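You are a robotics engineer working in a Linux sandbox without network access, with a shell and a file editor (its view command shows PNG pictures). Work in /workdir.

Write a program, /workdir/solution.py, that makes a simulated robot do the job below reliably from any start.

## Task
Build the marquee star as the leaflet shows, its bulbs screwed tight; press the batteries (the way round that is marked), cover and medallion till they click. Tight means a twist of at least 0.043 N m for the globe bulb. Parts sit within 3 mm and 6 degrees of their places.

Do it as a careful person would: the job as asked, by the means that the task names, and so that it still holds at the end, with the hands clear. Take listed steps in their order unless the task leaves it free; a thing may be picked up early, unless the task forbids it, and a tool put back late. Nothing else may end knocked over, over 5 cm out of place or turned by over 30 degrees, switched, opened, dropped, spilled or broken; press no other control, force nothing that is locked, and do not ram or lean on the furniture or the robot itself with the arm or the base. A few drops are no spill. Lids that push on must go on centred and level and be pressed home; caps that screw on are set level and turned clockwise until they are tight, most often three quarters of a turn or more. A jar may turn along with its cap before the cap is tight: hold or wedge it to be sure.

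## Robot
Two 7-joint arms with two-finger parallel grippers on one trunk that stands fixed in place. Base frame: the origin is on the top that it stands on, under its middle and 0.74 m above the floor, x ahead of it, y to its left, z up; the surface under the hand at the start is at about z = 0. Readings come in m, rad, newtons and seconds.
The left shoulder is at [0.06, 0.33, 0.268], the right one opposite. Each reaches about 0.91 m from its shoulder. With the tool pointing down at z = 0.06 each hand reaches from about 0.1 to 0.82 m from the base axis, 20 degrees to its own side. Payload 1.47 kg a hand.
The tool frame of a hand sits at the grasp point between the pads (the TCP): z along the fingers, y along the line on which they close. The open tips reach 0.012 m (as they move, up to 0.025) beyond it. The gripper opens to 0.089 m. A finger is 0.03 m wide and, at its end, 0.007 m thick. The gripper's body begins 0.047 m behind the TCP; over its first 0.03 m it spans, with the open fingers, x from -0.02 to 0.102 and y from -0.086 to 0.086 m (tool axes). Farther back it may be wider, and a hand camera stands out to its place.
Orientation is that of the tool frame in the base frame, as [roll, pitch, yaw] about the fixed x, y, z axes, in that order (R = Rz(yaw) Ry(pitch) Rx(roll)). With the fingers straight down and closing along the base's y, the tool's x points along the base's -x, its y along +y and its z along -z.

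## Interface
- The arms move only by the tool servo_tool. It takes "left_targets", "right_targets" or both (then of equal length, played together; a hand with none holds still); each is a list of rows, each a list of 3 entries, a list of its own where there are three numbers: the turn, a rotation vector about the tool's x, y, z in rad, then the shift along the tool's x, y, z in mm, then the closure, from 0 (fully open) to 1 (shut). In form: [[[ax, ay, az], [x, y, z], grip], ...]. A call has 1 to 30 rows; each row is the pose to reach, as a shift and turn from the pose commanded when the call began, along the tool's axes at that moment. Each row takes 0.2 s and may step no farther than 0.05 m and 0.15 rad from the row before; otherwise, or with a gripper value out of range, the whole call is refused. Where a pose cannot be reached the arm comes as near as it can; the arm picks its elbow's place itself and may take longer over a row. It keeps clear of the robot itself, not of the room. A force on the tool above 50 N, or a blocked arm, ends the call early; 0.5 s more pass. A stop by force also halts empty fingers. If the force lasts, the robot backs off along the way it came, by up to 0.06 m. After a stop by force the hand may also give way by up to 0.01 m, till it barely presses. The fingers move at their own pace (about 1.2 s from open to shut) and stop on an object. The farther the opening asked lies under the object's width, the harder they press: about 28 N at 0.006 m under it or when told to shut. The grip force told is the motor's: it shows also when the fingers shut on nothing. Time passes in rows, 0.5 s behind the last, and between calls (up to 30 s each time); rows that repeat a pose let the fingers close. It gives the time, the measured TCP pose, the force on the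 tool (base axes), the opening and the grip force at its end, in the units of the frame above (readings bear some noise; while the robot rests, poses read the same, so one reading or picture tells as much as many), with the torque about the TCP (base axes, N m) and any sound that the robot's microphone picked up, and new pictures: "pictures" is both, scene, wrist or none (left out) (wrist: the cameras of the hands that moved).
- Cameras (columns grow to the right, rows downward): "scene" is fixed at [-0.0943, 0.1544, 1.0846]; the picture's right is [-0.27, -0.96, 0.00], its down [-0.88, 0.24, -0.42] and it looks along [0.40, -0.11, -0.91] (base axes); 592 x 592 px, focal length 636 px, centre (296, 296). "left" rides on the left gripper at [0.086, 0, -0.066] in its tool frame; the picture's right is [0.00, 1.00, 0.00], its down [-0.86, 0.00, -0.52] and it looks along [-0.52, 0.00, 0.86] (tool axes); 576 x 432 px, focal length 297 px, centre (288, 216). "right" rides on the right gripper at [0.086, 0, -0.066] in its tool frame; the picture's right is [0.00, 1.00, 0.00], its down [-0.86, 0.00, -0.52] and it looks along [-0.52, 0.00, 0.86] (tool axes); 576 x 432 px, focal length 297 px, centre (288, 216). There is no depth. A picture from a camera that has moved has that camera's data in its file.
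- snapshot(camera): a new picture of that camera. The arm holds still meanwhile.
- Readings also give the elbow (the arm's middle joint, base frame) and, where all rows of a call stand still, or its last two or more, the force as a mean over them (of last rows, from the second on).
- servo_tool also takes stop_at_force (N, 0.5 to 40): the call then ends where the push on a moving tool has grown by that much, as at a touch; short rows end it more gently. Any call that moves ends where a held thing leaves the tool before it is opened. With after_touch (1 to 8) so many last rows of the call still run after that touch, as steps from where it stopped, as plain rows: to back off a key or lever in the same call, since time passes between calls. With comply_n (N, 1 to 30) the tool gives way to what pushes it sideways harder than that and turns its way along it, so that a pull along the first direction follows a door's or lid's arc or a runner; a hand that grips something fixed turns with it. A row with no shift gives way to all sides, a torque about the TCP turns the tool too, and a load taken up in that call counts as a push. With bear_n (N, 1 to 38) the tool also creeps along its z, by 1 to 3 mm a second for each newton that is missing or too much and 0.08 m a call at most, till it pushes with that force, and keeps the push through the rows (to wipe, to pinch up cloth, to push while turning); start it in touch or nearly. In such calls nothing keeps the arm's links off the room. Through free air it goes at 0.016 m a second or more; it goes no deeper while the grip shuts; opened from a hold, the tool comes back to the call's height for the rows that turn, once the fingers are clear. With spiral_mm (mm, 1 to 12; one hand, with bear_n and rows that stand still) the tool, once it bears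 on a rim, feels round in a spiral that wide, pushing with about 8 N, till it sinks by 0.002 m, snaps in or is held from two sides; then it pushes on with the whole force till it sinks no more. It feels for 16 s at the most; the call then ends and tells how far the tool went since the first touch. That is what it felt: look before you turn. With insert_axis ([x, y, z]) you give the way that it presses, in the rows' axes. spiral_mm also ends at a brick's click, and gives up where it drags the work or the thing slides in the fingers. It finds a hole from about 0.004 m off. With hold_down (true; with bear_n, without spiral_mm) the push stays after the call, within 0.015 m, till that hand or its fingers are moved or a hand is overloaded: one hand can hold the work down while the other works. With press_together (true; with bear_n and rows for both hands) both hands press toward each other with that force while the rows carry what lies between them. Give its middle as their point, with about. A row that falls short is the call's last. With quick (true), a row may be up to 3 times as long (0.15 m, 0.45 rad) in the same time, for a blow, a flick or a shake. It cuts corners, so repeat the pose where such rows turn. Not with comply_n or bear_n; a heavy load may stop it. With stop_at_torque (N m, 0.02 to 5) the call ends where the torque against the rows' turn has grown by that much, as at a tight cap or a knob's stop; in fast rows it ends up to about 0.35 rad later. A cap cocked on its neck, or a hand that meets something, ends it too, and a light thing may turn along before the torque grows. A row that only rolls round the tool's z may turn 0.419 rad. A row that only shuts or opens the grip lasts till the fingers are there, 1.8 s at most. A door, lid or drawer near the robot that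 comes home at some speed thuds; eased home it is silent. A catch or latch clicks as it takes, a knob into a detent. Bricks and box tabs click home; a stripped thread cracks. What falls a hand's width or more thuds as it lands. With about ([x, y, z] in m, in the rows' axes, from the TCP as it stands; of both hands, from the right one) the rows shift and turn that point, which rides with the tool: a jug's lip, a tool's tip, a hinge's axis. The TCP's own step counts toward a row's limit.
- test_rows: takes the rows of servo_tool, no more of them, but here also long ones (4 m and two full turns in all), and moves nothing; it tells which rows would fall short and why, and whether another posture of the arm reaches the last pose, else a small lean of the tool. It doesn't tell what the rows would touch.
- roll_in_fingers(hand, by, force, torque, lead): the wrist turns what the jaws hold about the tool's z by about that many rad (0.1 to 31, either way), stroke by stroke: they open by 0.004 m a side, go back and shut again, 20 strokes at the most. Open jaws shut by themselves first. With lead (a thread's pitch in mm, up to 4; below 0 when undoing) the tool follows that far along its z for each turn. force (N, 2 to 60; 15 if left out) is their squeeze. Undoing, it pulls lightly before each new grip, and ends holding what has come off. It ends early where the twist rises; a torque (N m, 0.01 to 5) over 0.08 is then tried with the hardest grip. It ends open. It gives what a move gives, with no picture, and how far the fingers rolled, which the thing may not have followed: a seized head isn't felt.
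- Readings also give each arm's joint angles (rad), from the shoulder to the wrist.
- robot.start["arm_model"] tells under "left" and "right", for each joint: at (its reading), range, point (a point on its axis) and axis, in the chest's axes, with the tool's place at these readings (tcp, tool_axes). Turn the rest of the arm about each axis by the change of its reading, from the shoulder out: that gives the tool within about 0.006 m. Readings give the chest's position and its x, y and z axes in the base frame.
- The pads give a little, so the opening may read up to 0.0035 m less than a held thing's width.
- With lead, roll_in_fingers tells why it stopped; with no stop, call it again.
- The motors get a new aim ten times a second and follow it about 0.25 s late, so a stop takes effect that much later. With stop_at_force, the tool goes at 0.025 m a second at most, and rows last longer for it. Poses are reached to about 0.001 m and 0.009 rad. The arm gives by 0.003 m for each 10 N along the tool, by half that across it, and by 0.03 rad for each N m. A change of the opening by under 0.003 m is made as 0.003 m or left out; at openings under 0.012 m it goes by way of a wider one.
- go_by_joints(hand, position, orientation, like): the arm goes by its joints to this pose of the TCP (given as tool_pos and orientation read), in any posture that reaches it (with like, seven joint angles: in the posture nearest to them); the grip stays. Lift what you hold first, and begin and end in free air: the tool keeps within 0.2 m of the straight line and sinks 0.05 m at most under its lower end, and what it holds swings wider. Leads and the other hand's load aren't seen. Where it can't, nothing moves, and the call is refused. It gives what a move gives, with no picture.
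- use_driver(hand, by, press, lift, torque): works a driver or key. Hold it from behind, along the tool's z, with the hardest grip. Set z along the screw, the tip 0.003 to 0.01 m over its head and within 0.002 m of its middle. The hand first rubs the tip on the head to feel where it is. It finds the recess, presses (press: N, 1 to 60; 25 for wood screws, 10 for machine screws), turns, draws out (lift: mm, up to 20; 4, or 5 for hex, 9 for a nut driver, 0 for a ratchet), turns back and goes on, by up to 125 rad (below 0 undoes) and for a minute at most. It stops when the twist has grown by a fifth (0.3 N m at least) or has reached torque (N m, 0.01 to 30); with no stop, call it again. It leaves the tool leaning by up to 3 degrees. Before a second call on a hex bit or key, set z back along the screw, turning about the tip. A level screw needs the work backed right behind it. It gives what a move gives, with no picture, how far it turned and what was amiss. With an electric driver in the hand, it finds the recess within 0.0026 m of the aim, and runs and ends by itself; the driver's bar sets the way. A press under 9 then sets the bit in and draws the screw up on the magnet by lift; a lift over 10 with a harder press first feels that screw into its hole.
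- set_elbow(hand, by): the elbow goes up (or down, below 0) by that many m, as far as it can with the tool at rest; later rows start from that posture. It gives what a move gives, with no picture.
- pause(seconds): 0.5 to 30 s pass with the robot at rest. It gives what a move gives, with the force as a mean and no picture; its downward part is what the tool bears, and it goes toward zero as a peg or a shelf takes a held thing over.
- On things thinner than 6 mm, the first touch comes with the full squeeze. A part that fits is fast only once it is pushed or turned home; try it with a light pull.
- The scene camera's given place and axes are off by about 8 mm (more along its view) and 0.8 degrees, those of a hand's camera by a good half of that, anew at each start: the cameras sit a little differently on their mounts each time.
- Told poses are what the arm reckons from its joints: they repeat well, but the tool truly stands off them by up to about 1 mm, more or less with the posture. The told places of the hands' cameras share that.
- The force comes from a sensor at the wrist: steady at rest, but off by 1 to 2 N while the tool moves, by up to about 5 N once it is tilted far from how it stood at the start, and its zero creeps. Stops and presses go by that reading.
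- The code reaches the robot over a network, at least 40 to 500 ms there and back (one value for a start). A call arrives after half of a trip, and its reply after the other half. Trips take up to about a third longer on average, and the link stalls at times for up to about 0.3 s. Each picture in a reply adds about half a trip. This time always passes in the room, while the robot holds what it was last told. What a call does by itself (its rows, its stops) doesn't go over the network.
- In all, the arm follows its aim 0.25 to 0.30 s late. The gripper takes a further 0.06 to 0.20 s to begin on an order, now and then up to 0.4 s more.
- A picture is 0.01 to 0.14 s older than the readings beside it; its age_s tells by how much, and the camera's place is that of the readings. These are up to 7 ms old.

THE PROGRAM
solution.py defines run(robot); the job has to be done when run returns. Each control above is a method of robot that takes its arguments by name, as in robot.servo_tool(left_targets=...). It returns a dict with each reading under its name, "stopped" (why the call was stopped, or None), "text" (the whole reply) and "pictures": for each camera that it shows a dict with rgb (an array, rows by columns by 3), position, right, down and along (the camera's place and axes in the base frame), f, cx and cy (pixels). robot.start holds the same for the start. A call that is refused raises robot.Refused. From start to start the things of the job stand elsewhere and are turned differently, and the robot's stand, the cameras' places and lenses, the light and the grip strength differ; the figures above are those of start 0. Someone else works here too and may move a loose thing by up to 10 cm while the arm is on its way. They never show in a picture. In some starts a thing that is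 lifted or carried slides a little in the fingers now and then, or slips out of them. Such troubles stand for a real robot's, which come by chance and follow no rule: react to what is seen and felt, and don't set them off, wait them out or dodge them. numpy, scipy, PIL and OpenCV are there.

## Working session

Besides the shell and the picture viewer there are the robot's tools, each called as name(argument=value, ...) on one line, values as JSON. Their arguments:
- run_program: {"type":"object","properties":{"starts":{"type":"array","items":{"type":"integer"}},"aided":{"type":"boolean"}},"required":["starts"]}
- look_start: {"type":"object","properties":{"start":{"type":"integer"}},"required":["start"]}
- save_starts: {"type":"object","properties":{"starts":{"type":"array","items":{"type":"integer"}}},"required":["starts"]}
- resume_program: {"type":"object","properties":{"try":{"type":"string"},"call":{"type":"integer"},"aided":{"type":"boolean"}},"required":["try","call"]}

Start 0 reads:
time: 0.0
left_tool_pos: [0.4205, 0.1937, 0.2596]
left_orientation: [-3.141, 0.0, -3.14]
left_wrist_force: [0.0, 0.0, 0.0]
left_wrist_torque: [0.0, 0.0, 0.0]
left_gripper_width: 0.0887
left_grip_force: 0.1
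left_joint angles: [1.272, -0.449, -0.785, 2.246, -0.33, 1.239, -2.491]
left_elbow: [0.0681, 0.43, 0.5478]
right_tool_pos: [0.3945, -0.2419, 0.27]
right_orientation: [3.141, 0.0, -3.141]
right_wrist_force: [0.0, 0.0, 0.0]
right_wrist_torque: [0.0, 0.0, 0.0]
right_gripper_width: 0.0887
right_grip_force: 0.1
right_joint angles: [1.1, -0.6, -0.681, 2.332, -0.377, 1.319, -2.531]
right_elbow: [0.03, -0.4631, 0.533]
chest position: [-0.0001, 0.0001, 0.2681]
chest axes: [[1.0, 0.0004, 0.0], [-0.0004, 1.0, 0.0], [0.0, 0.0, 1.0]]
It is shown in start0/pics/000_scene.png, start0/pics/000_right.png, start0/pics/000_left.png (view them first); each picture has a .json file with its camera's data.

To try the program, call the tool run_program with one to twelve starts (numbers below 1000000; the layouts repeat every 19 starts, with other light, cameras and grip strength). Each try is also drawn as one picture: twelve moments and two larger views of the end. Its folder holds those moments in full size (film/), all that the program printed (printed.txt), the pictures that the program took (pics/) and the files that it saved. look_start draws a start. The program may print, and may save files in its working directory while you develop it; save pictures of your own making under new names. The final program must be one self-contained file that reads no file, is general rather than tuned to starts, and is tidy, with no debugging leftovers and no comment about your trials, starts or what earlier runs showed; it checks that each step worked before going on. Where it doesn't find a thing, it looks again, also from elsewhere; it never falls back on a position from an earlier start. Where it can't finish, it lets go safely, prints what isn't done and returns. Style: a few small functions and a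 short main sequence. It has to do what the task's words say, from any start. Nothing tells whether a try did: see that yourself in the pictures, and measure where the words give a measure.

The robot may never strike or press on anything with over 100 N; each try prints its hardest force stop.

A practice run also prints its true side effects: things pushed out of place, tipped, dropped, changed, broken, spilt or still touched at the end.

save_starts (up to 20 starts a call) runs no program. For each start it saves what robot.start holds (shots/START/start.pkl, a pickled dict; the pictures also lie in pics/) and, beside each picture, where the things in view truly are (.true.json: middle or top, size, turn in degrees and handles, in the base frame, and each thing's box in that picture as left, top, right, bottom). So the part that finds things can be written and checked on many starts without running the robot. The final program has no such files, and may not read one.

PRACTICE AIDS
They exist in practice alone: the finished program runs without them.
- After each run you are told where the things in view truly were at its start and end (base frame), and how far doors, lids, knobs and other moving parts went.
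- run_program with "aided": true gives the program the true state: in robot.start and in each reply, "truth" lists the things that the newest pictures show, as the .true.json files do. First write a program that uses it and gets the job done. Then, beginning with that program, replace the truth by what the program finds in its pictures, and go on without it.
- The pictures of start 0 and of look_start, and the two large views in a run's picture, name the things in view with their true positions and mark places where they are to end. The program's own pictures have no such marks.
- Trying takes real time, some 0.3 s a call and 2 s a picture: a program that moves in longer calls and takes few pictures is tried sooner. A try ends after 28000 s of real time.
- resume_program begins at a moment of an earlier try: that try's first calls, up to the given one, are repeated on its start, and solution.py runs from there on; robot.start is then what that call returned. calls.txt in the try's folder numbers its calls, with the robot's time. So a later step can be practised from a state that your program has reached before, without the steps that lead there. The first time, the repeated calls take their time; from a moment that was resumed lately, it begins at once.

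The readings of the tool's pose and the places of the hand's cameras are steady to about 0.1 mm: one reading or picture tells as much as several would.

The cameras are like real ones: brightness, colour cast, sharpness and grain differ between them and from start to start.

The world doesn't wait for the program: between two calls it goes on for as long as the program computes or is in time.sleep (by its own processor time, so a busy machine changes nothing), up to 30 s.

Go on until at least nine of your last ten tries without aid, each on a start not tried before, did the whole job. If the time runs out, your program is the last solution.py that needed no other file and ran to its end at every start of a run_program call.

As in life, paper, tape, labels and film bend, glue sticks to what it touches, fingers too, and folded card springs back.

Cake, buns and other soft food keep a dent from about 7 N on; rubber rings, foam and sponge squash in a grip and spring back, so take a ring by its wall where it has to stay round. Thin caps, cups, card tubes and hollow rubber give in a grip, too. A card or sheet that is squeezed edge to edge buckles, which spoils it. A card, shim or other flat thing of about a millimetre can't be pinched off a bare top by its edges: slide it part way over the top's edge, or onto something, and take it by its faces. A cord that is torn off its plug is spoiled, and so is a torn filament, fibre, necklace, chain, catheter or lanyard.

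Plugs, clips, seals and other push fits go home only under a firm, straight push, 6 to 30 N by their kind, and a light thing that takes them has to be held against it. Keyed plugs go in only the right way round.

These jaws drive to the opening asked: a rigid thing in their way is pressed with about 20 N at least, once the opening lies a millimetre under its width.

```bash
cd /workdir; ls -laR . | head -50; cat start0/pics/*.json; nproc; free -g; python3 -c "import cv2, scipy, numpy; print(cv2.__version__, scipy.__version__, numpy.__version__)"
```

```text
.:
total 16
drwxr-xr-x  4 agent agent 4096 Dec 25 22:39 .
drwxr-xr-x 22 root  root  4096 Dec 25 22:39 ..
drwxr-xr-x  2 agent agent 4096 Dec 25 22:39 pics
drwxr-xr-x  3 agent agent 4096 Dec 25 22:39 start0

./pics:
total 8
drwxr-xr-x 2 agent agent 4096 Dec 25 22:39 .
drwxr-xr-x 4 agent agent 4096 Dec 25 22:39 ..

./start0:
total 12
drwxr-xr-x 3 agent agent 4096 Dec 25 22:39 .
drwxr-xr-x 4 agent agent 4096 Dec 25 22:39 ..
drwxr-xr-x 2 agent agent 4096 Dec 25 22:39 pics

./start0/pics:
total 1260
drwxr-xr-x 2 agent agent   4096 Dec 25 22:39 .
drwxr-xr-x 3 agent agent   4096 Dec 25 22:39 ..
-rw-r--r-- 1 agent agent    197 Jan  1  1970 000_left.json
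-rw-r--r-- 1 agent agent 400141 Jan  1  1970 000_left.png
-rw-r--r-- 1 agent agent    198 Jan  1  1970 000_right.json
-rw-r--r-- 1 agent agent 303289 Jan  1  1970 000_right.png
-rw-r--r-- 1 agent agent    200 Jan  1  1970 000_scene.json
-rw-r--r-- 1 agent agent 560315 Jan  1  1970 000_scene.png
{"position": [0.3344, 0.1937, 0.3248], "right": [0.0005, 1.0, -0.0007], "down": [0.8571, -0.0001, 0.5152], "along": [0.5152, -0.0009, -0.8571], "f": 297.0, "cx": 288.0, "cy": 216.0, "age_s": 0.028}{"position": [0.3084, -0.2417, 0.3368], "right": [0.0011, 1.0, -0.0013], "down": [0.8573, -0.0002, 0.5148], "along": [0.5148, -0.0017, -0.8573], "f": 297.0, "cx": 288.0, "cy": 216.0, "age_s": 0.053}{"position": [-0.0943, 0.1544, 1.0846], "right": [-0.2677, -0.9635, 0.0], "down": [-0.8763, 0.2435, -0.4156], "along": [0.4004, -0.1113, -0.9095], "f": 636.1, "cx": 296.0, "cy": 296.0, "age_s": 0.053}2
               total        used        free      shared  buff/cache   available
Mem:               3           0           3           0           0           3
Swap:              0           0           0
4.12.0 1.16.1 2.3.5
```

View /workdir/start0/pics/000_scene.png

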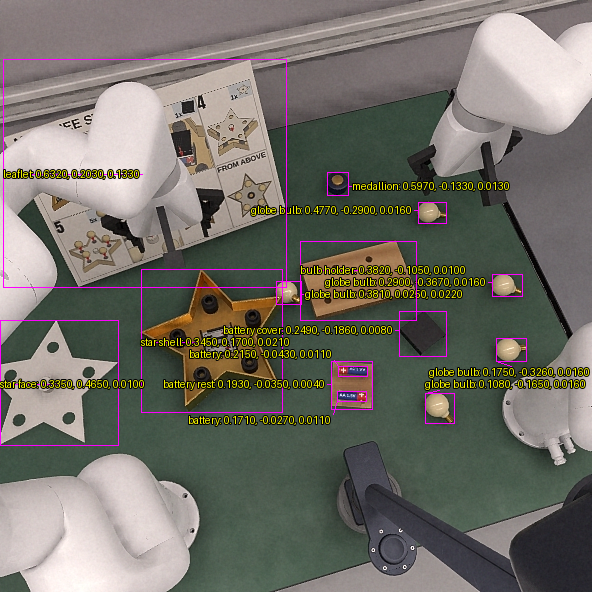

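View /workdir/start0/pics/000_right.png

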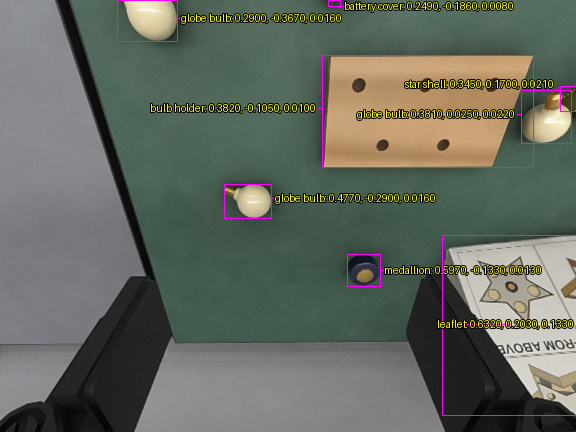

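View /workdir/start0/pics/000_left.png

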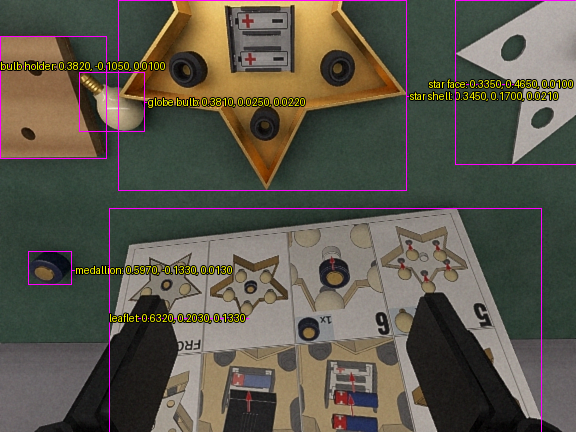

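save_starts(starts=[0,1,2,3,4,5,6,7,8,9,10,11,12,13,14,15,16,17,18])

```text
shots/0: start.pkl, pics/000_scene.true.json, pics/000_right.true.json, pics/000_left.true.json
shots/1: start.pkl, pics/000_scene.true.json, pics/000_right.true.json, pics/000_left.true.json
shots/2: start.pkl, pics/000_scene.true.json, pics/000_right.true.json, pics/000_left.true.json
shots/3: start.pkl, pics/000_scene.true.json, pics/000_right.true.json, pics/000_left.true.json
shots/4: start.pkl, pics/000_scene.true.json, pics/000_right.true.json, pics/000_left.true.json
shots/5: start.pkl, pics/000_scene.true.json, pics/000_right.true.json, pics/000_left.true.json
shots/6: start.pkl, pics/000_scene.true.json, pics/000_right.true.json, pics/000_left.true.json
shots/7: start.pkl, pics/000_scene.true.json, pics/000_right.true.json, pics/000_left.true.json
shots/8: start.pkl, pics/000_scene.true.json, pics/000_right.true.json, pics/000_left.true.json
shots/9: start.pkl, pics/000_scene.true.json, pics/000_right.true.json, pics/000_left.true.json
shots/10: start.pkl, pics/000_scene.true.json, pics/000_right.true.json, pics/000_left.true.json
shots/11: start.pkl, pics/000_scene.true.json, pics/000_right.true.json, pics/000_left.true.json
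shots/12: start.pkl, pics/000_scene.true.json, pics/000_right.true.json, pics/000_left.true.json
shots/13: start.pkl, pics/000_scene.true.json, pics/000_right.true.json, pics/000_left.true.json
shots/14: start.pkl, pics/000_scene.true.json, pics/000_right.true.json, pics/000_left.true.json
shots/15: start.pkl, pics/000_scene.true.json, pics/000_right.true.json, pics/000_left.true.json
shots/16: start.pkl, pics/000_scene.true.json, pics/000_right.true.json, pics/000_left.true.json
shots/17: start.pkl, pics/000_scene.true.json, pics/000_right.true.json, pics/000_left.true.json
shots/18: start.pkl, pics/000_scene.true.json, pics/000_right.true.json, pics/000_left.true.json
```

```bash
cd /workdir; ls shots/0 shots/0/pics; cat shots/0/pics/000_scene.true.json; echo; python3 -c "
import pickle
d=pickle.load(open('shots/0/start.pkl','rb'))
for k,v in d.items():
    if k=='pictures':
        for c,p in v.items(): print(c,{a:(b if a!='rgb' else b.shape) for a,b in p.items()})
    else: print(k,v)
"
```

```text
shots/0:
pics
start.pkl

shots/0/pics:
000_left.json
000_left.png
000_left.true.json
000_right.json
000_right.png
000_right.true.json
000_scene.json
000_scene.png
000_scene.true.json
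{"time_s": 0.0, "things": [{"name": "star shell", "centre": [0.345, 0.17, 0.021], "size": [0.257, 0.244, 0.042], "yaw": -90.0, "tilt": 0, "foot_top_z": [0.0, 0.042], "box": [141, 269, 282, 412]}, {"name": "star face", "centre": [0.335, 0.465, 0.01], "size": [0.238, 0.226, 0.019], "yaw": -175.0, "tilt": 0, "foot_top_z": [0.0, 0.019], "box": [0, 320, 118, 445]}, {"name": "battery", "centre": [0.171, -0.027, 0.011], "size": [0.05, 0.014, 0.014], "yaw": -110.0, "tilt": 9, "foot_top_z": [0.003, 0.019], "box": [337, 391, 366, 401]}, {"name": "battery", "centre": [0.215, -0.043, 0.011], "size": [0.05, 0.014, 0.014], "yaw": 70.0, "tilt": 9, "foot_top_z": [0.003, 0.019], "box": [338, 366, 367, 376]}, {"name": "battery cover", "centre": [0.249, -0.186, 0.008], "size": [0.058, 0.058, 0.016], "yaw": 22.0, "tilt": 0, "foot_top_z": [0.0, 0.016], "box": [399, 311, 446, 356]}, {"name": "globe bulb", "centre": [0.477, -0.29, 0.016], "size": [0.04, 0.04, 0.06], "yaw": -126.0, "tilt": 67, "foot_top_z": [-0.017, 0.049], "box": [418, 202, 446, 223]}, {"name": "globe bulb", "centre": [0.108, -0.165, 0.016], "size": [0.04, 0.04, 0.06], "yaw": -127.0, "tilt": 67, "foot_top_z": [-0.017, 0.049], "box": [425, 393, 454, 423]}, {"name": "globe bulb", "centre": [0.29, -0.367, 0.016], "size": [0.04, 0.04, 0.06], "yaw": -95.0, "tilt": 67, "foot_top_z": [-0.017, 0.049], "box": [492, 274, 522, 296]}, {"name": "globe bulb", "centre": [0.381, 0.025, 0.022], "size": [0.04, 0.04, 0.06], "yaw": 111.0, "tilt": 115, "foot_top_z": [-0.012, 0.057], "box": [276, 281, 301, 304]}, {"name": "globe bulb", "centre": [0.175, -0.326, 0.016], "size": [0.04, 0.04, 0.06], "yaw": -114.0, "tilt": 67, "foot_top_z": [-0.017, 0.049], "box": [496, 338, 526, 361]}, {"name": "medallion", "centre": [0.597, -0.133, 0.013], "size": [0.042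, 0.042, 0.025], "yaw": 59.0, "tilt": 0, "foot_top_z": [0.0, 0.025], "box": [327, 172, 348, 195]}, {"name": "leaflet", "centre": [0.632, 0.203, 0.133], "size": [0.42, 0.193, 0.265], "yaw": -83.0, "tilt": 0, "foot_top_z": [0.0, 0.265], "box": [3, 59, 286, 287]}, {"name": "bulb holder", "centre": [0.382, -0.105, 0.01], "size": [0.19, 0.11, 0.019], "yaw": -90.0, "tilt": 0, "foot_top_z": [0.0, 0.019], "box": [300, 241, 416, 320]}, {"name": "battery rest", "centre": [0.193, -0.035, 0.004], "size": [0.07, 0.08, 0.007], "yaw": -110.0, "tilt": 0, "foot_top_z": [0.0, 0.007], "box": [331, 361, 372, 409]}]}
stopped None
text time: 0.0
left_tool_pos: [0.4205, 0.1937, 0.2596]
left_orientation: [-3.141, 0.0, -3.14]
left_wrist_force: [0.0, 0.0, 0.0]
left_wrist_torque: [0.0, 0.0, 0.0]
left_gripper_width: 0.0887
left_grip_force: 0.1
left_joint angles: [1.272, -0.449, -0.785, 2.246, -0.33, 1.239, -2.491]
left_elbow: [0.0681, 0.43, 0.5478]
right_tool_pos: [0.3945, -0.2419, 0.27]
right_orientation: [3.141, 0.0, -3.141]
right_wrist_force: [0.0, 0.0, 0.0]
right_wrist_torque: [0.0, 0.0, 0.0]
right_gripper_width: 0.0887
right_grip_force: 0.1
right_joint angles: [1.1, -0.6, -0.681, 2.332, -0.377, 1.319, -2.531]
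right_elbow: [0.03, -0.4631, 0.533]
chest position: [-0.0001, 0.0001, 0.2681]
chest axes: [[1.0, 0.0004, 0.0], [-0.0004, 1.0, 0.0], [0.0, 0.0, 1.0]]
time 0.0
left_tool_pos [0.4205, 0.1937, 0.2596]
left_orientation [-3.141, 0.0, -3.14]
left_wrist_force [0.0, 0.0, 0.0]
left_wrist_torque [0.0, 0.0, 0.0]
left_gripper_width 0.0887
left_grip_force 0.1
left_joint angles [1.272, -0.449, -0.785, 2.246, -0.33, 1.239, -2.491]
left_elbow [0.0681, 0.43, 0.5478]
right_tool_pos [0.3945, -0.2419, 0.27]
right_orientation [3.141, 0.0, -3.141]
right_wrist_force [0.0, 0.0, 0.0]
right_wrist_torque [0.0, 0.0, 0.0]
right_gripper_width 0.0887
right_grip_force 0.1
right_joint angles [1.1, -0.6, -0.681, 2.332, -0.377, 1.319, -2.531]
right_elbow [0.03, -0.4631, 0.533]
chest position [-0.0001, 0.0001, 0.2681]
chest axes [[1.0, 0.0004, 0.0], [-0.0004, 1.0, 0.0], [0.0, 0.0, 1.0]]
scene {'position': array([-0.0943,  0.1544,  1.0846]), 'right': array([-0.2677, -0.9635,  0.    ]), 'down': array([-0.8763,  0.2435, -0.4156]), 'along': array([ 0.4004, -0.1113, -0.9095]), 'f': 636.1, 'cx': 296.0, 'cy': 296.0, 'age_s': 0.053, 'rgb': (592, 592, 3)}
right {'position': array([ 0.3084, -0.2417,  0.3368]), 'right': array([ 0.0011,  1.    , -0.0013]), 'down': array([ 8.573e-01, -2.000e-04,  5.148e-01]), 'along': array([ 0.5148, -0.0017, -0.8573]), 'f': 297.0, 'cx': 288.0, 'cy': 216.0, 'age_s': 0.053, 'rgb': (432, 576, 3)}
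left {'position': array([0.3344, 0.1937, 0.3248]), 'right': array([ 5.e-04,  1.e+00, -7.e-04]), 'down': array([ 8.571e-01, -1.000e-04,  5.152e-01]), 'along': array([ 0.5152, -0.0009, -0.8571]), 'f': 297.0, 'cx': 288.0, 'cy': 216.0, 'age_s': 0.028, 'rgb': (432, 576, 3)}
arm_model {'left': {'at': [1.27252, -0.4482, -0.7847, 2.24676, -0.32934, 1.23988, -2.49076], 'range': [[-3.05433, 3.05433], [-2.02458, 2.05949], [-3.05433, 3.05433], [-0.05236, 3.15905], [-3.05433, 3.05433], [-1.65806, 3.10669], [-3.05433, 3.05433]], 'point': [[0.06, 0.33, 0.0], [0.06, 0.33, 0.0], [0.0227, 0.4514, 0.2641], [0.068, 0.4303, 0.2802], [0.3599, 0.2397, 0.2384], [0.3599, 0.2397, 0.2384], [0.4204, 0.1936, 0.1414]], 'axis': [[0.0, 0.0, -1.0], [0.9558, 0.2939, 0.0], [0.1274, -0.4142, -0.9012], [0.4892, 0.8167, -0.3062], [-0.7528, 0.5727, 0.3246], [0.6054, 0.7959, -0.0003], [0.0, 0.0004, 1.0]], 'slides': [False, False, False, False, False, False, False], 'tcp': [0.4204, 0.1936, -0.0084], 'tool_axes': [[-1.0, -0.0006, 0.0], [-0.0006, 1.0, -0.0004], [0.0, -0.0004, -1.0]]}, 'right': {'at': [1.10043, -0.60127, -0.68015, 2.33159, -0.37647, 1.31912, -2.53073], 'range': [[-3.05433, 3.05433], [-2.02458, 2.05949], [-3.05433, 3.05433], [-0.05236, 3.15905], [-3.05433, 3.05433], [-1.65806, 3.10669], [-3.05433, 3.05433]], 'point': [[0.06, -0.33, 0.0], [0.06, -0.33, 0.0], [-0.0151, -0.4777, 0.2417], [0.0296, -0.4627, 0.2647], [0.3323, -0.2855, 0.2489], [0.3323, -0.2855, 0.2489], [0.3945, -0.242, 0.1518]], 'axis': [[0.0, 0.0, 1.0], [-0.8914, 0.4532, 0.0], [-0.2564, -0.5042, 0.8246], [-0.4581, 0.8146, 0.3557], [0.7932, 0.5552, -0.2501], [-0.5735, 0.8192, -0.0003], [-0.0007, -0.0008, -1.0]], 'slides': [False, False, False, False, False, False, False], 'tcp': [0.3944, -0.2421, 0.002], 'tool_axes': [[-1.0, 0.0001, 0.0007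], [0.0001, 1.0, -0.0008], [-0.0007, -0.0008, -1.0]]}}
```

```bash
cd /workdir; mkdir -p tmp; python3 -c "
from PIL import Image
import numpy as np
for k in range(5):
    im=Image.new('RGB',(1184,1184))
    for j in range(4):
        s=k*4+j
        if s>18: continue
        im.paste(Image.open(f'shots/{s}/pics/000_scene.png'),((j%2)*592,(j//2)*592))
    im.save(f'tmp/sc{k}.png')
"
```

```text
(no output)
```

View /workdir/tmp/sc0.png

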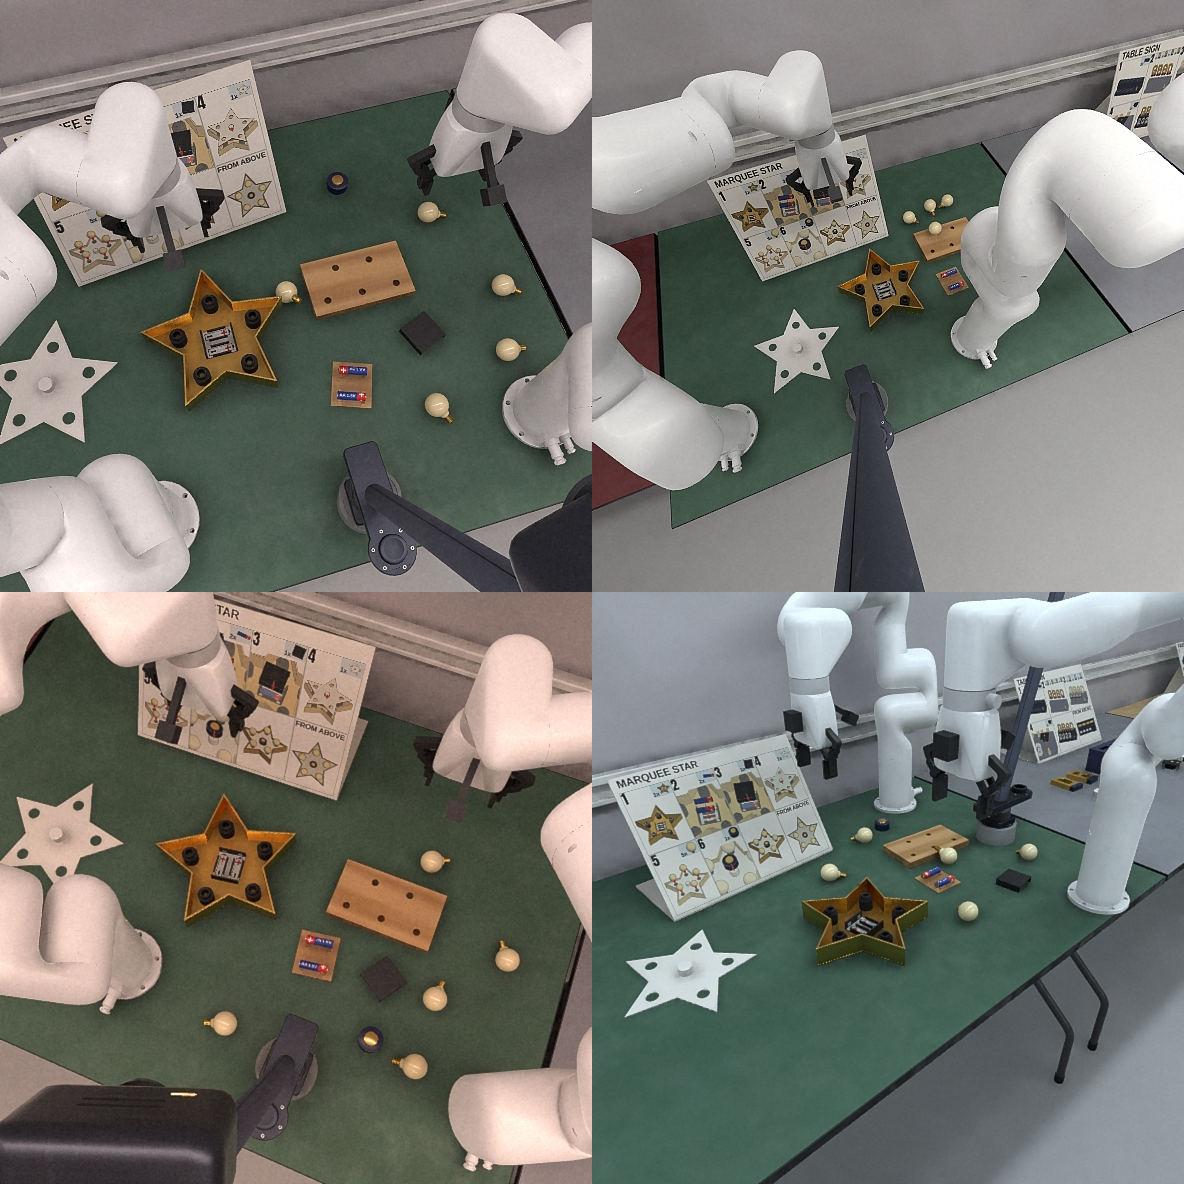

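View /workdir/tmp/sc1.png

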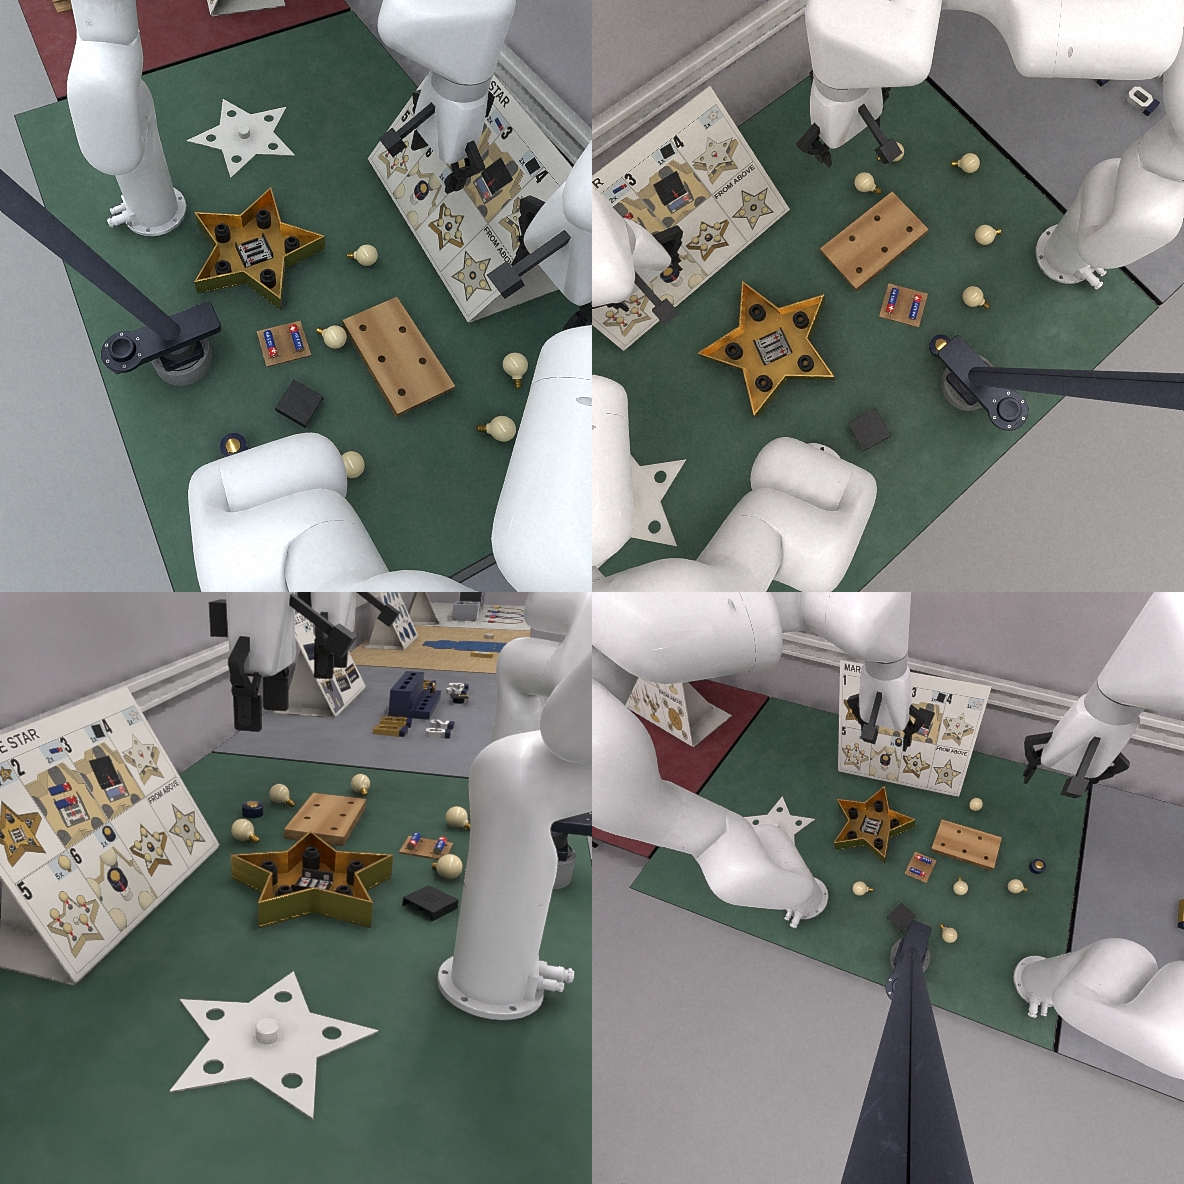

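```bash
cd /workdir; cat > tmp/truth.py <<'E'
import json,pickle,numpy as np
for s in range(19):
    T={}
    d=pickle.load(open(f'shots/{s}/start.pkl','rb'))
    print('---',s, d['left_tool_pos'],d['right_tool_pos'],d['pictures']['scene']['position'],d['pictures']['scene']['f'])
    seen=set();out=[]
    for c in ['scene','left','right']:
        for t in json.load(open(f'shots/{s}/pics/000_{c}.true.json'))['things']:
            k=(t['name'],tuple(t['centre']))
            if k in seen: continue
            seen.add(k)
            n=t['name'].split()[-1][:5]
            out.append(f"{n}{'' if c=='scene' else '*'}({t['centre'][0]*1000:.0f},{t['centre'][1]*1000:.0f},{t['centre'][2]*1000:.0f} y{t['yaw']:.0f}"+(f" t{t['tilt']}" if t['tilt'] else '')+')')
    print(' '.join(out))
E
python3 tmp/truth.py
```

```text
--- 0 [0.4205, 0.1937, 0.2596] [0.3945, -0.2419, 0.27] [-0.0943  0.1544  1.0846] 636.1
shell(345,170,21 y-90) face(335,465,10 y-175) batte(171,-27,11 y-110 t9) batte(215,-43,11 y70 t9) cover(249,-186,8 y22) bulb(477,-290,16 y-126 t67) bulb(108,-165,16 y-127 t67) bulb(290,-367,16 y-95 t67) bulb(381,25,22 y111 t115) bulb(175,-326,16 y-114 t67) medal(597,-133,13 y59) leafl(632,203,133 y-83) holde(382,-105,10 y-90) rest(193,-35,4 y-110)
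--- 1 [0.4554, -0.0808, 0.2561] [0.0688, -0.7306, 0.2467] [-0.0977 -0.0254  0.7784] 294.3
shell(296,-151,21 y-91) face(213,129,10 y-97) batte(218,-355,11 y-88 t9) batte(264,-353,11 y92 t9) cover(207,-472,8 y-132) bulb(498,-330,16 y-107 t67) bulb(214,-641,16 y-72 t67) bulb(522,-465,16 y122 t67) bulb(412,-372,36 y-90) bulb(517,-410,16 y-157 t67) medal(324,-552,13 y28) leafl(555,-21,133 y-87) holde(382,-405,10 y-90) rest(241,-354,4 y-88) numer(250,-1057,8 y-85 t90)
--- 2 [0.3978, 0.288, 0.3147] [0.4532, -0.0961, 0.2749] [-0.0841 -0.0496  1.1348] 663.2
shell(292,251,21 y9) face(233,551,10 y-164) batte(178,24,11 y-81 t9) batte(223,31,11 y99 t9) cover(204,-95,8 y-33) bulb(211,-189,16 y-31 t67) bulb(27,133,16 y129 t67) bulb(322,-278,16 y3 t67) bulb(445,-110,16 y-74 t67) bulb(83,-183,16 y95 t67) medal(98,-110,13 y156) holde(332,-55,10 y-90) leafl(588,318,133 y-88) rest(201,28,4 y-81)
--- 3 [0.4054, 0.223, 0.2903] [0.4386, -0.1483, 0.2594] [1.0054 0.7418 0.6353] 512.7
shell(521,87,21 y-77) face(826,-15,10 y0) batte(271,76,11 y177 t9) batte(268,30,11 y-3 t9) cover(148,173,8 y-80) bulb(31,118,16 y-120 t67) bulb(324,187,16 y-87 t67) bulb(192,1,22 y94 t115) bulb(441,-111,16 y178 t67) bulb(279,-214,16 y-74 t67) medal(188,-239,13 y67) leafl(581,-303,133 y-176) rest(270,53,4 y177) holde(182,-74,10 y176)
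--- 4 [0.4625, 0.0094, 0.259] [0.4115, -0.2801, 0.354] [ 0.0035 -0.4801  0.9631] 604.6
shell(197,135,21 y177) face(314,448,10 y-72) batte(146,-45,11 y-100 t9) batte(191,-53,11 y80 t9) cover(144,-162,8 y-57) bulb(375,48,16 y115 t67) bulb(495,-269,16 y-87 t67) bulb(167,-283,16 y150 t67) bulb(245,-76,16 y140 t67) bulb(406,-338,16 y146 t67) medal(19,-184,13 y90) leafl(589,49,133 y-94) holde(332,-155,10 y-90) rest(168,-49,4 y-100)
--- 5 [0.4207, 0.3166, 0.2869] [0.3888, -0.0503, 0.3321] [-0.0293  0.2449  1.1869] 635.5
shell(307,229,21 y-105) face(260,598,10 y-114) batte(176,-24,11 y-57 t9) batte(214,2,11 y123 t9) cover(57,195,8 y-103) bulb(337,-308,16 y17 t67) bulb(431,-124,16 y-134 t67) bulb(456,-205,16 y63 t67) bulb(192,-236,16 y-85 t67) bulb(108,-124,16 y-158 t67) medal(87,-9,13 y-12) leafl(582,245,133 y-87) holde(332,-55,10 y-90) rest(195,-11,4 y-57)
--- 6 [0.3667, 0.2825, 0.3061] [0.3801, -0.0947, 0.2904] [0.0919 1.0345 0.5007] 665.2
shell(348,161,21 y-90) face(291,487,10 y-176) batte(163,-42,11 y-95 t9) batte(209,-46,11 y85 t9) cover(155,156,8 y-123) bulb(352,-273,17 y-172 t76) bulb(145,46,16 y-64 t67) bulb(491,-168,16 y-179 t67) bulb(497,22,17 y-99 t76) bulb(139,-154,16 y176 t67) medal(531,-99,13 y-16) holde(382,-105,10 y-90) leafl(636,267,133 y-92) rest(186,-44,4 y-95)
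--- 7 [0.4105, 0.2138, 0.2881] [0.3632, -0.147, 0.3368] [-0.1038  0.0202  0.7724] 285.0
shell(357,241,21 y-87) face(236,533,10 y1) batte(242,55,11 y-95 t9) batte(288,51,11 y85 t9) cover(98,56,8 y-24) bulb(137,185,16 y-90 t67) bulb(242,-72,16 y-10 t67) bulb(294,-228,16 y-54 t67) bulb(537,-46,16 y-11 t67) bulb(98,-74,16 y73 t67) medal(382,-272,13 y-123) leafl(630,230,133 y-85) holde(382,-55,10 y-90) rest(265,53,4 y-95)
--- 8 [0.3548, 0.166, 0.32] [0.3774, -0.1066, 0.3446] [-0.5902  1.1152  0.4124] 794.6
shell(353,176,21 y-89) face(314,512,10 y-4) batte(169,-40,11 y-125 t9) batte(207,-66,11 y55 t9) cover(124,-181,8 y-92) bulb(563,-82,16 y118 t67) bulb(445,3,17 y77 t76) bulb(450,-136,16 y-92 t67) bulb(315,-301,16 y-45 t67) medal(107,160,13 y-151) holde(369,-103,10 y-93) leafl(641,181,133 y-85) rest(188,-53,4 y-125)
--- 9 [0.4623, 0.0236, 0.3156] [0.3622, -0.3926, 0.3166] [ 0.0506 -0.7689  0.7063] 556.7
shell(340,68,21 y-86) face(333,393,10 y-84) batte(230,-173,11 y-98 t9) batte(276,-180,11 y82 t9) cover(515,-226,8 y-106) bulb(352,-139,36 y-90) bulb(303,-275,22 y-162 t115) bulb(452,-109,16 y70 t67) medal(456,-356,13 y-37) leafl(630,55,133 y-89) holde(382,-205,10 y-90) rest(253,-177,4 y-98)
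--- 10 [0.3751, 0.1118, 0.3375] [0.4442, -0.2969, 0.2604] [-0.0104 -0.4403  0.9166] 543.0
shell(314,177,21 y-90) face(388,489,10 y97) batte(218,-45,11 y-92 t9) batte(264,-47,11 y88 t9) cover(247,-240,8 y117) bulb(305,-22,23 y95 t49) bulb(91,-98,16 y-108 t67) bulb(110,46,16 y-167 t67) bulb(502,-170,16 y-63 t67) bulb(373,-219,16 y-171 t67) medal(236,-127,13 y-173) holde(382,-105,10 y-90) leafl(634,233,133 y-88) rest(241,-46,4 y-92)
--- 11 [0.4339, 0.161, 0.2797] [0.4519, -0.2215, 0.264] [-0.1365 -0.4071  0.8815] 588.9
shell(314,229,21 y-86) face(216,535,10 y96) batte(116,22,11 y-108 t9) batte(160,8,11 y72 t9) cover(52,-123,8 y60) bulb(119,111,16 y1 t67) bulb(440,12,16 y-87 t67) bulb(225,-125,16 y-85 t67) bulb(330,-257,16 y178 t67) bulb(144,-209,16 y26 t67) medal(230,-175,13 y-1) leafl(591,252,133 y-93) holde(332,-55,10 y-90) rest(138,15,4 y-108)
--- 12 [0.4623, -0.0164, 0.2807] [0.3438, -0.3097, 0.3534] [-0.1036 -0.4933  0.944 ] 588.1
shell(345,151,21 y-88) face(298,502,10 y84) batte(98,36,11 y-74 t9) batte(142,48,11 y106 t9) cover(457,-294,8 y-81) bulb(115,204,16 y-157 t67) bulb(225,-328,16 y147 t67) bulb(225,-224,16 y-20 t67) bulb(234,-160,16 y-110 t67) bulb(132,-137,16 y-95 t67) medal(101,-204,13 y5) leafl(598,142,133 y-92) holde(382,-105,10 y-90) rest(120,42,4 y-74)
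--- 13 [0.4494, 0.3238, 0.2578] [0.3837, -0.0779, 0.3339] [-0.843   1.7167  1.5479] 813.3
shell(288,239,21 y-87) face(118,561,10 y-124) batte(169,41,11 y-111 t9) cover(512,-98,8 y62) bulb(267,-183,16 y63 t67) bulb(82,204,16 y22 t67) bulb(464,-234,16 y-126 t67) bulb(200,-243,16 y58 t67) medal(160,-64,13 y-124) leafl(565,247,133 y-79) holde(332,-55,10 y-90) rest(190,33,4 y-111)
--- 14 [0.4261, 0.1798, 0.2975] [0.4261, -0.1807, 0.2534] [-0.1323 -0.3526  0.9567] 665.5
shell(357,206,21 y-88) face(393,531,10 y5) batte(231,-5,11 y-100 t9) batte(276,-13,11 y80 t9) cover(60,111,8 y173) bulb(529,-147,16 y-28 t67) bulb(55,-89,16 y-11 t67) bulb(166,136,16 y173 t67) bulb(444,2,22 y-22 t115) bulb(327,-260,16 y134 t67) medal(228,-270,13 y44) holde(375,-86,10 y-88) leafl(643,161,133 y-86) rest(253,-9,4 y-100)
--- 15 [0.3654, 0.2844, 0.3164] [0.3847, -0.0728, 0.2915] [-0.0498 -0.3142  0.9809] 763.0
shell(295,220,21 y-90) face(269,524,10 y-151) batte(163,33,11 y-107 t9) batte(207,19,11 y73 t9) cover(92,199,8 y30) bulb(273,-274,16 y-86 t67) bulb(252,-91,22 y175 t115) bulb(243,51,17 y169 t76) bulb(414,5,16 y-124 t67) bulb(418,-123,22 y-4 t115) medal(169,-227,13 y-92) holde(326,-50,10 y-80) leafl(576,304,133 y-83) rest(185,26,4 y-107)
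--- 16 [0.4368, 0.151, 0.2664] [0.3711, -0.1261, 0.3174] [-0.386  -0.2527  0.7673] 497.7
shell(319,248,21 y175) face(216,591,10 y-142) batte(218,-34,11 y-101 t9) batte(263,-43,11 y79 t9) cover(110,35,8 y-12) bulb(459,20,22 y-32 t115) bulb(135,-222,16 y179 t67) bulb(424,-215,16 y18 t67) bulb(131,-97,16 y-113 t67) bulb(625,5,16 y-4 t67) medal(296,-174,13 y148) leafl(616,332,133 y-99) holde(368,-27,10 y-96) rest(241,-38,4 y-101)
--- 17 [0.3848, 0.0749, 0.295] [0.397, -0.2381, 0.3272] [0.0942 0.821  0.8339] 686.2
shell(373,170,21 y-90) face(356,475,10 y1) batte(209,-18,11 y-106 t9) batte(254,-31,11 y74 t9) cover(262,-145,8 y-14) bulb(194,128,16 y-113 t67) bulb(97,-56,16 y149 t67) bulb(358,-241,16 y-6 t67) bulb(81,-179,16 y-135 t67) bulb(545,-80,16 y14 t67) medal(348,-335,13 y118) leafl(622,174,133 y-91) holde(382,-105,10 y-90) rest(232,-25,4 y-106)
--- 18 [0.3825, 0.0843, 0.3434] [0.3972, -0.2375, 0.3169] [-0.207  -0.3326  0.9245] 639.0
shell(371,125,21 y-91) face(328,472,10 y-69) batte(145,-98,11 y-94 t9) batte(191,-101,11 y86 t9) bulb(472,-242,16 y-126 t67) bulb(168,118,16 y-106 t67) bulb(250,-214,16 y52 t67) bulb(476,-47,16 y53 t67) bulb(75,-147,16 y10 t67) medal(376,-296,13 y104) holde(382,-155,10 y-90) leafl(631,88,133 y-87) rest(168,-100,4 y-94)
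```

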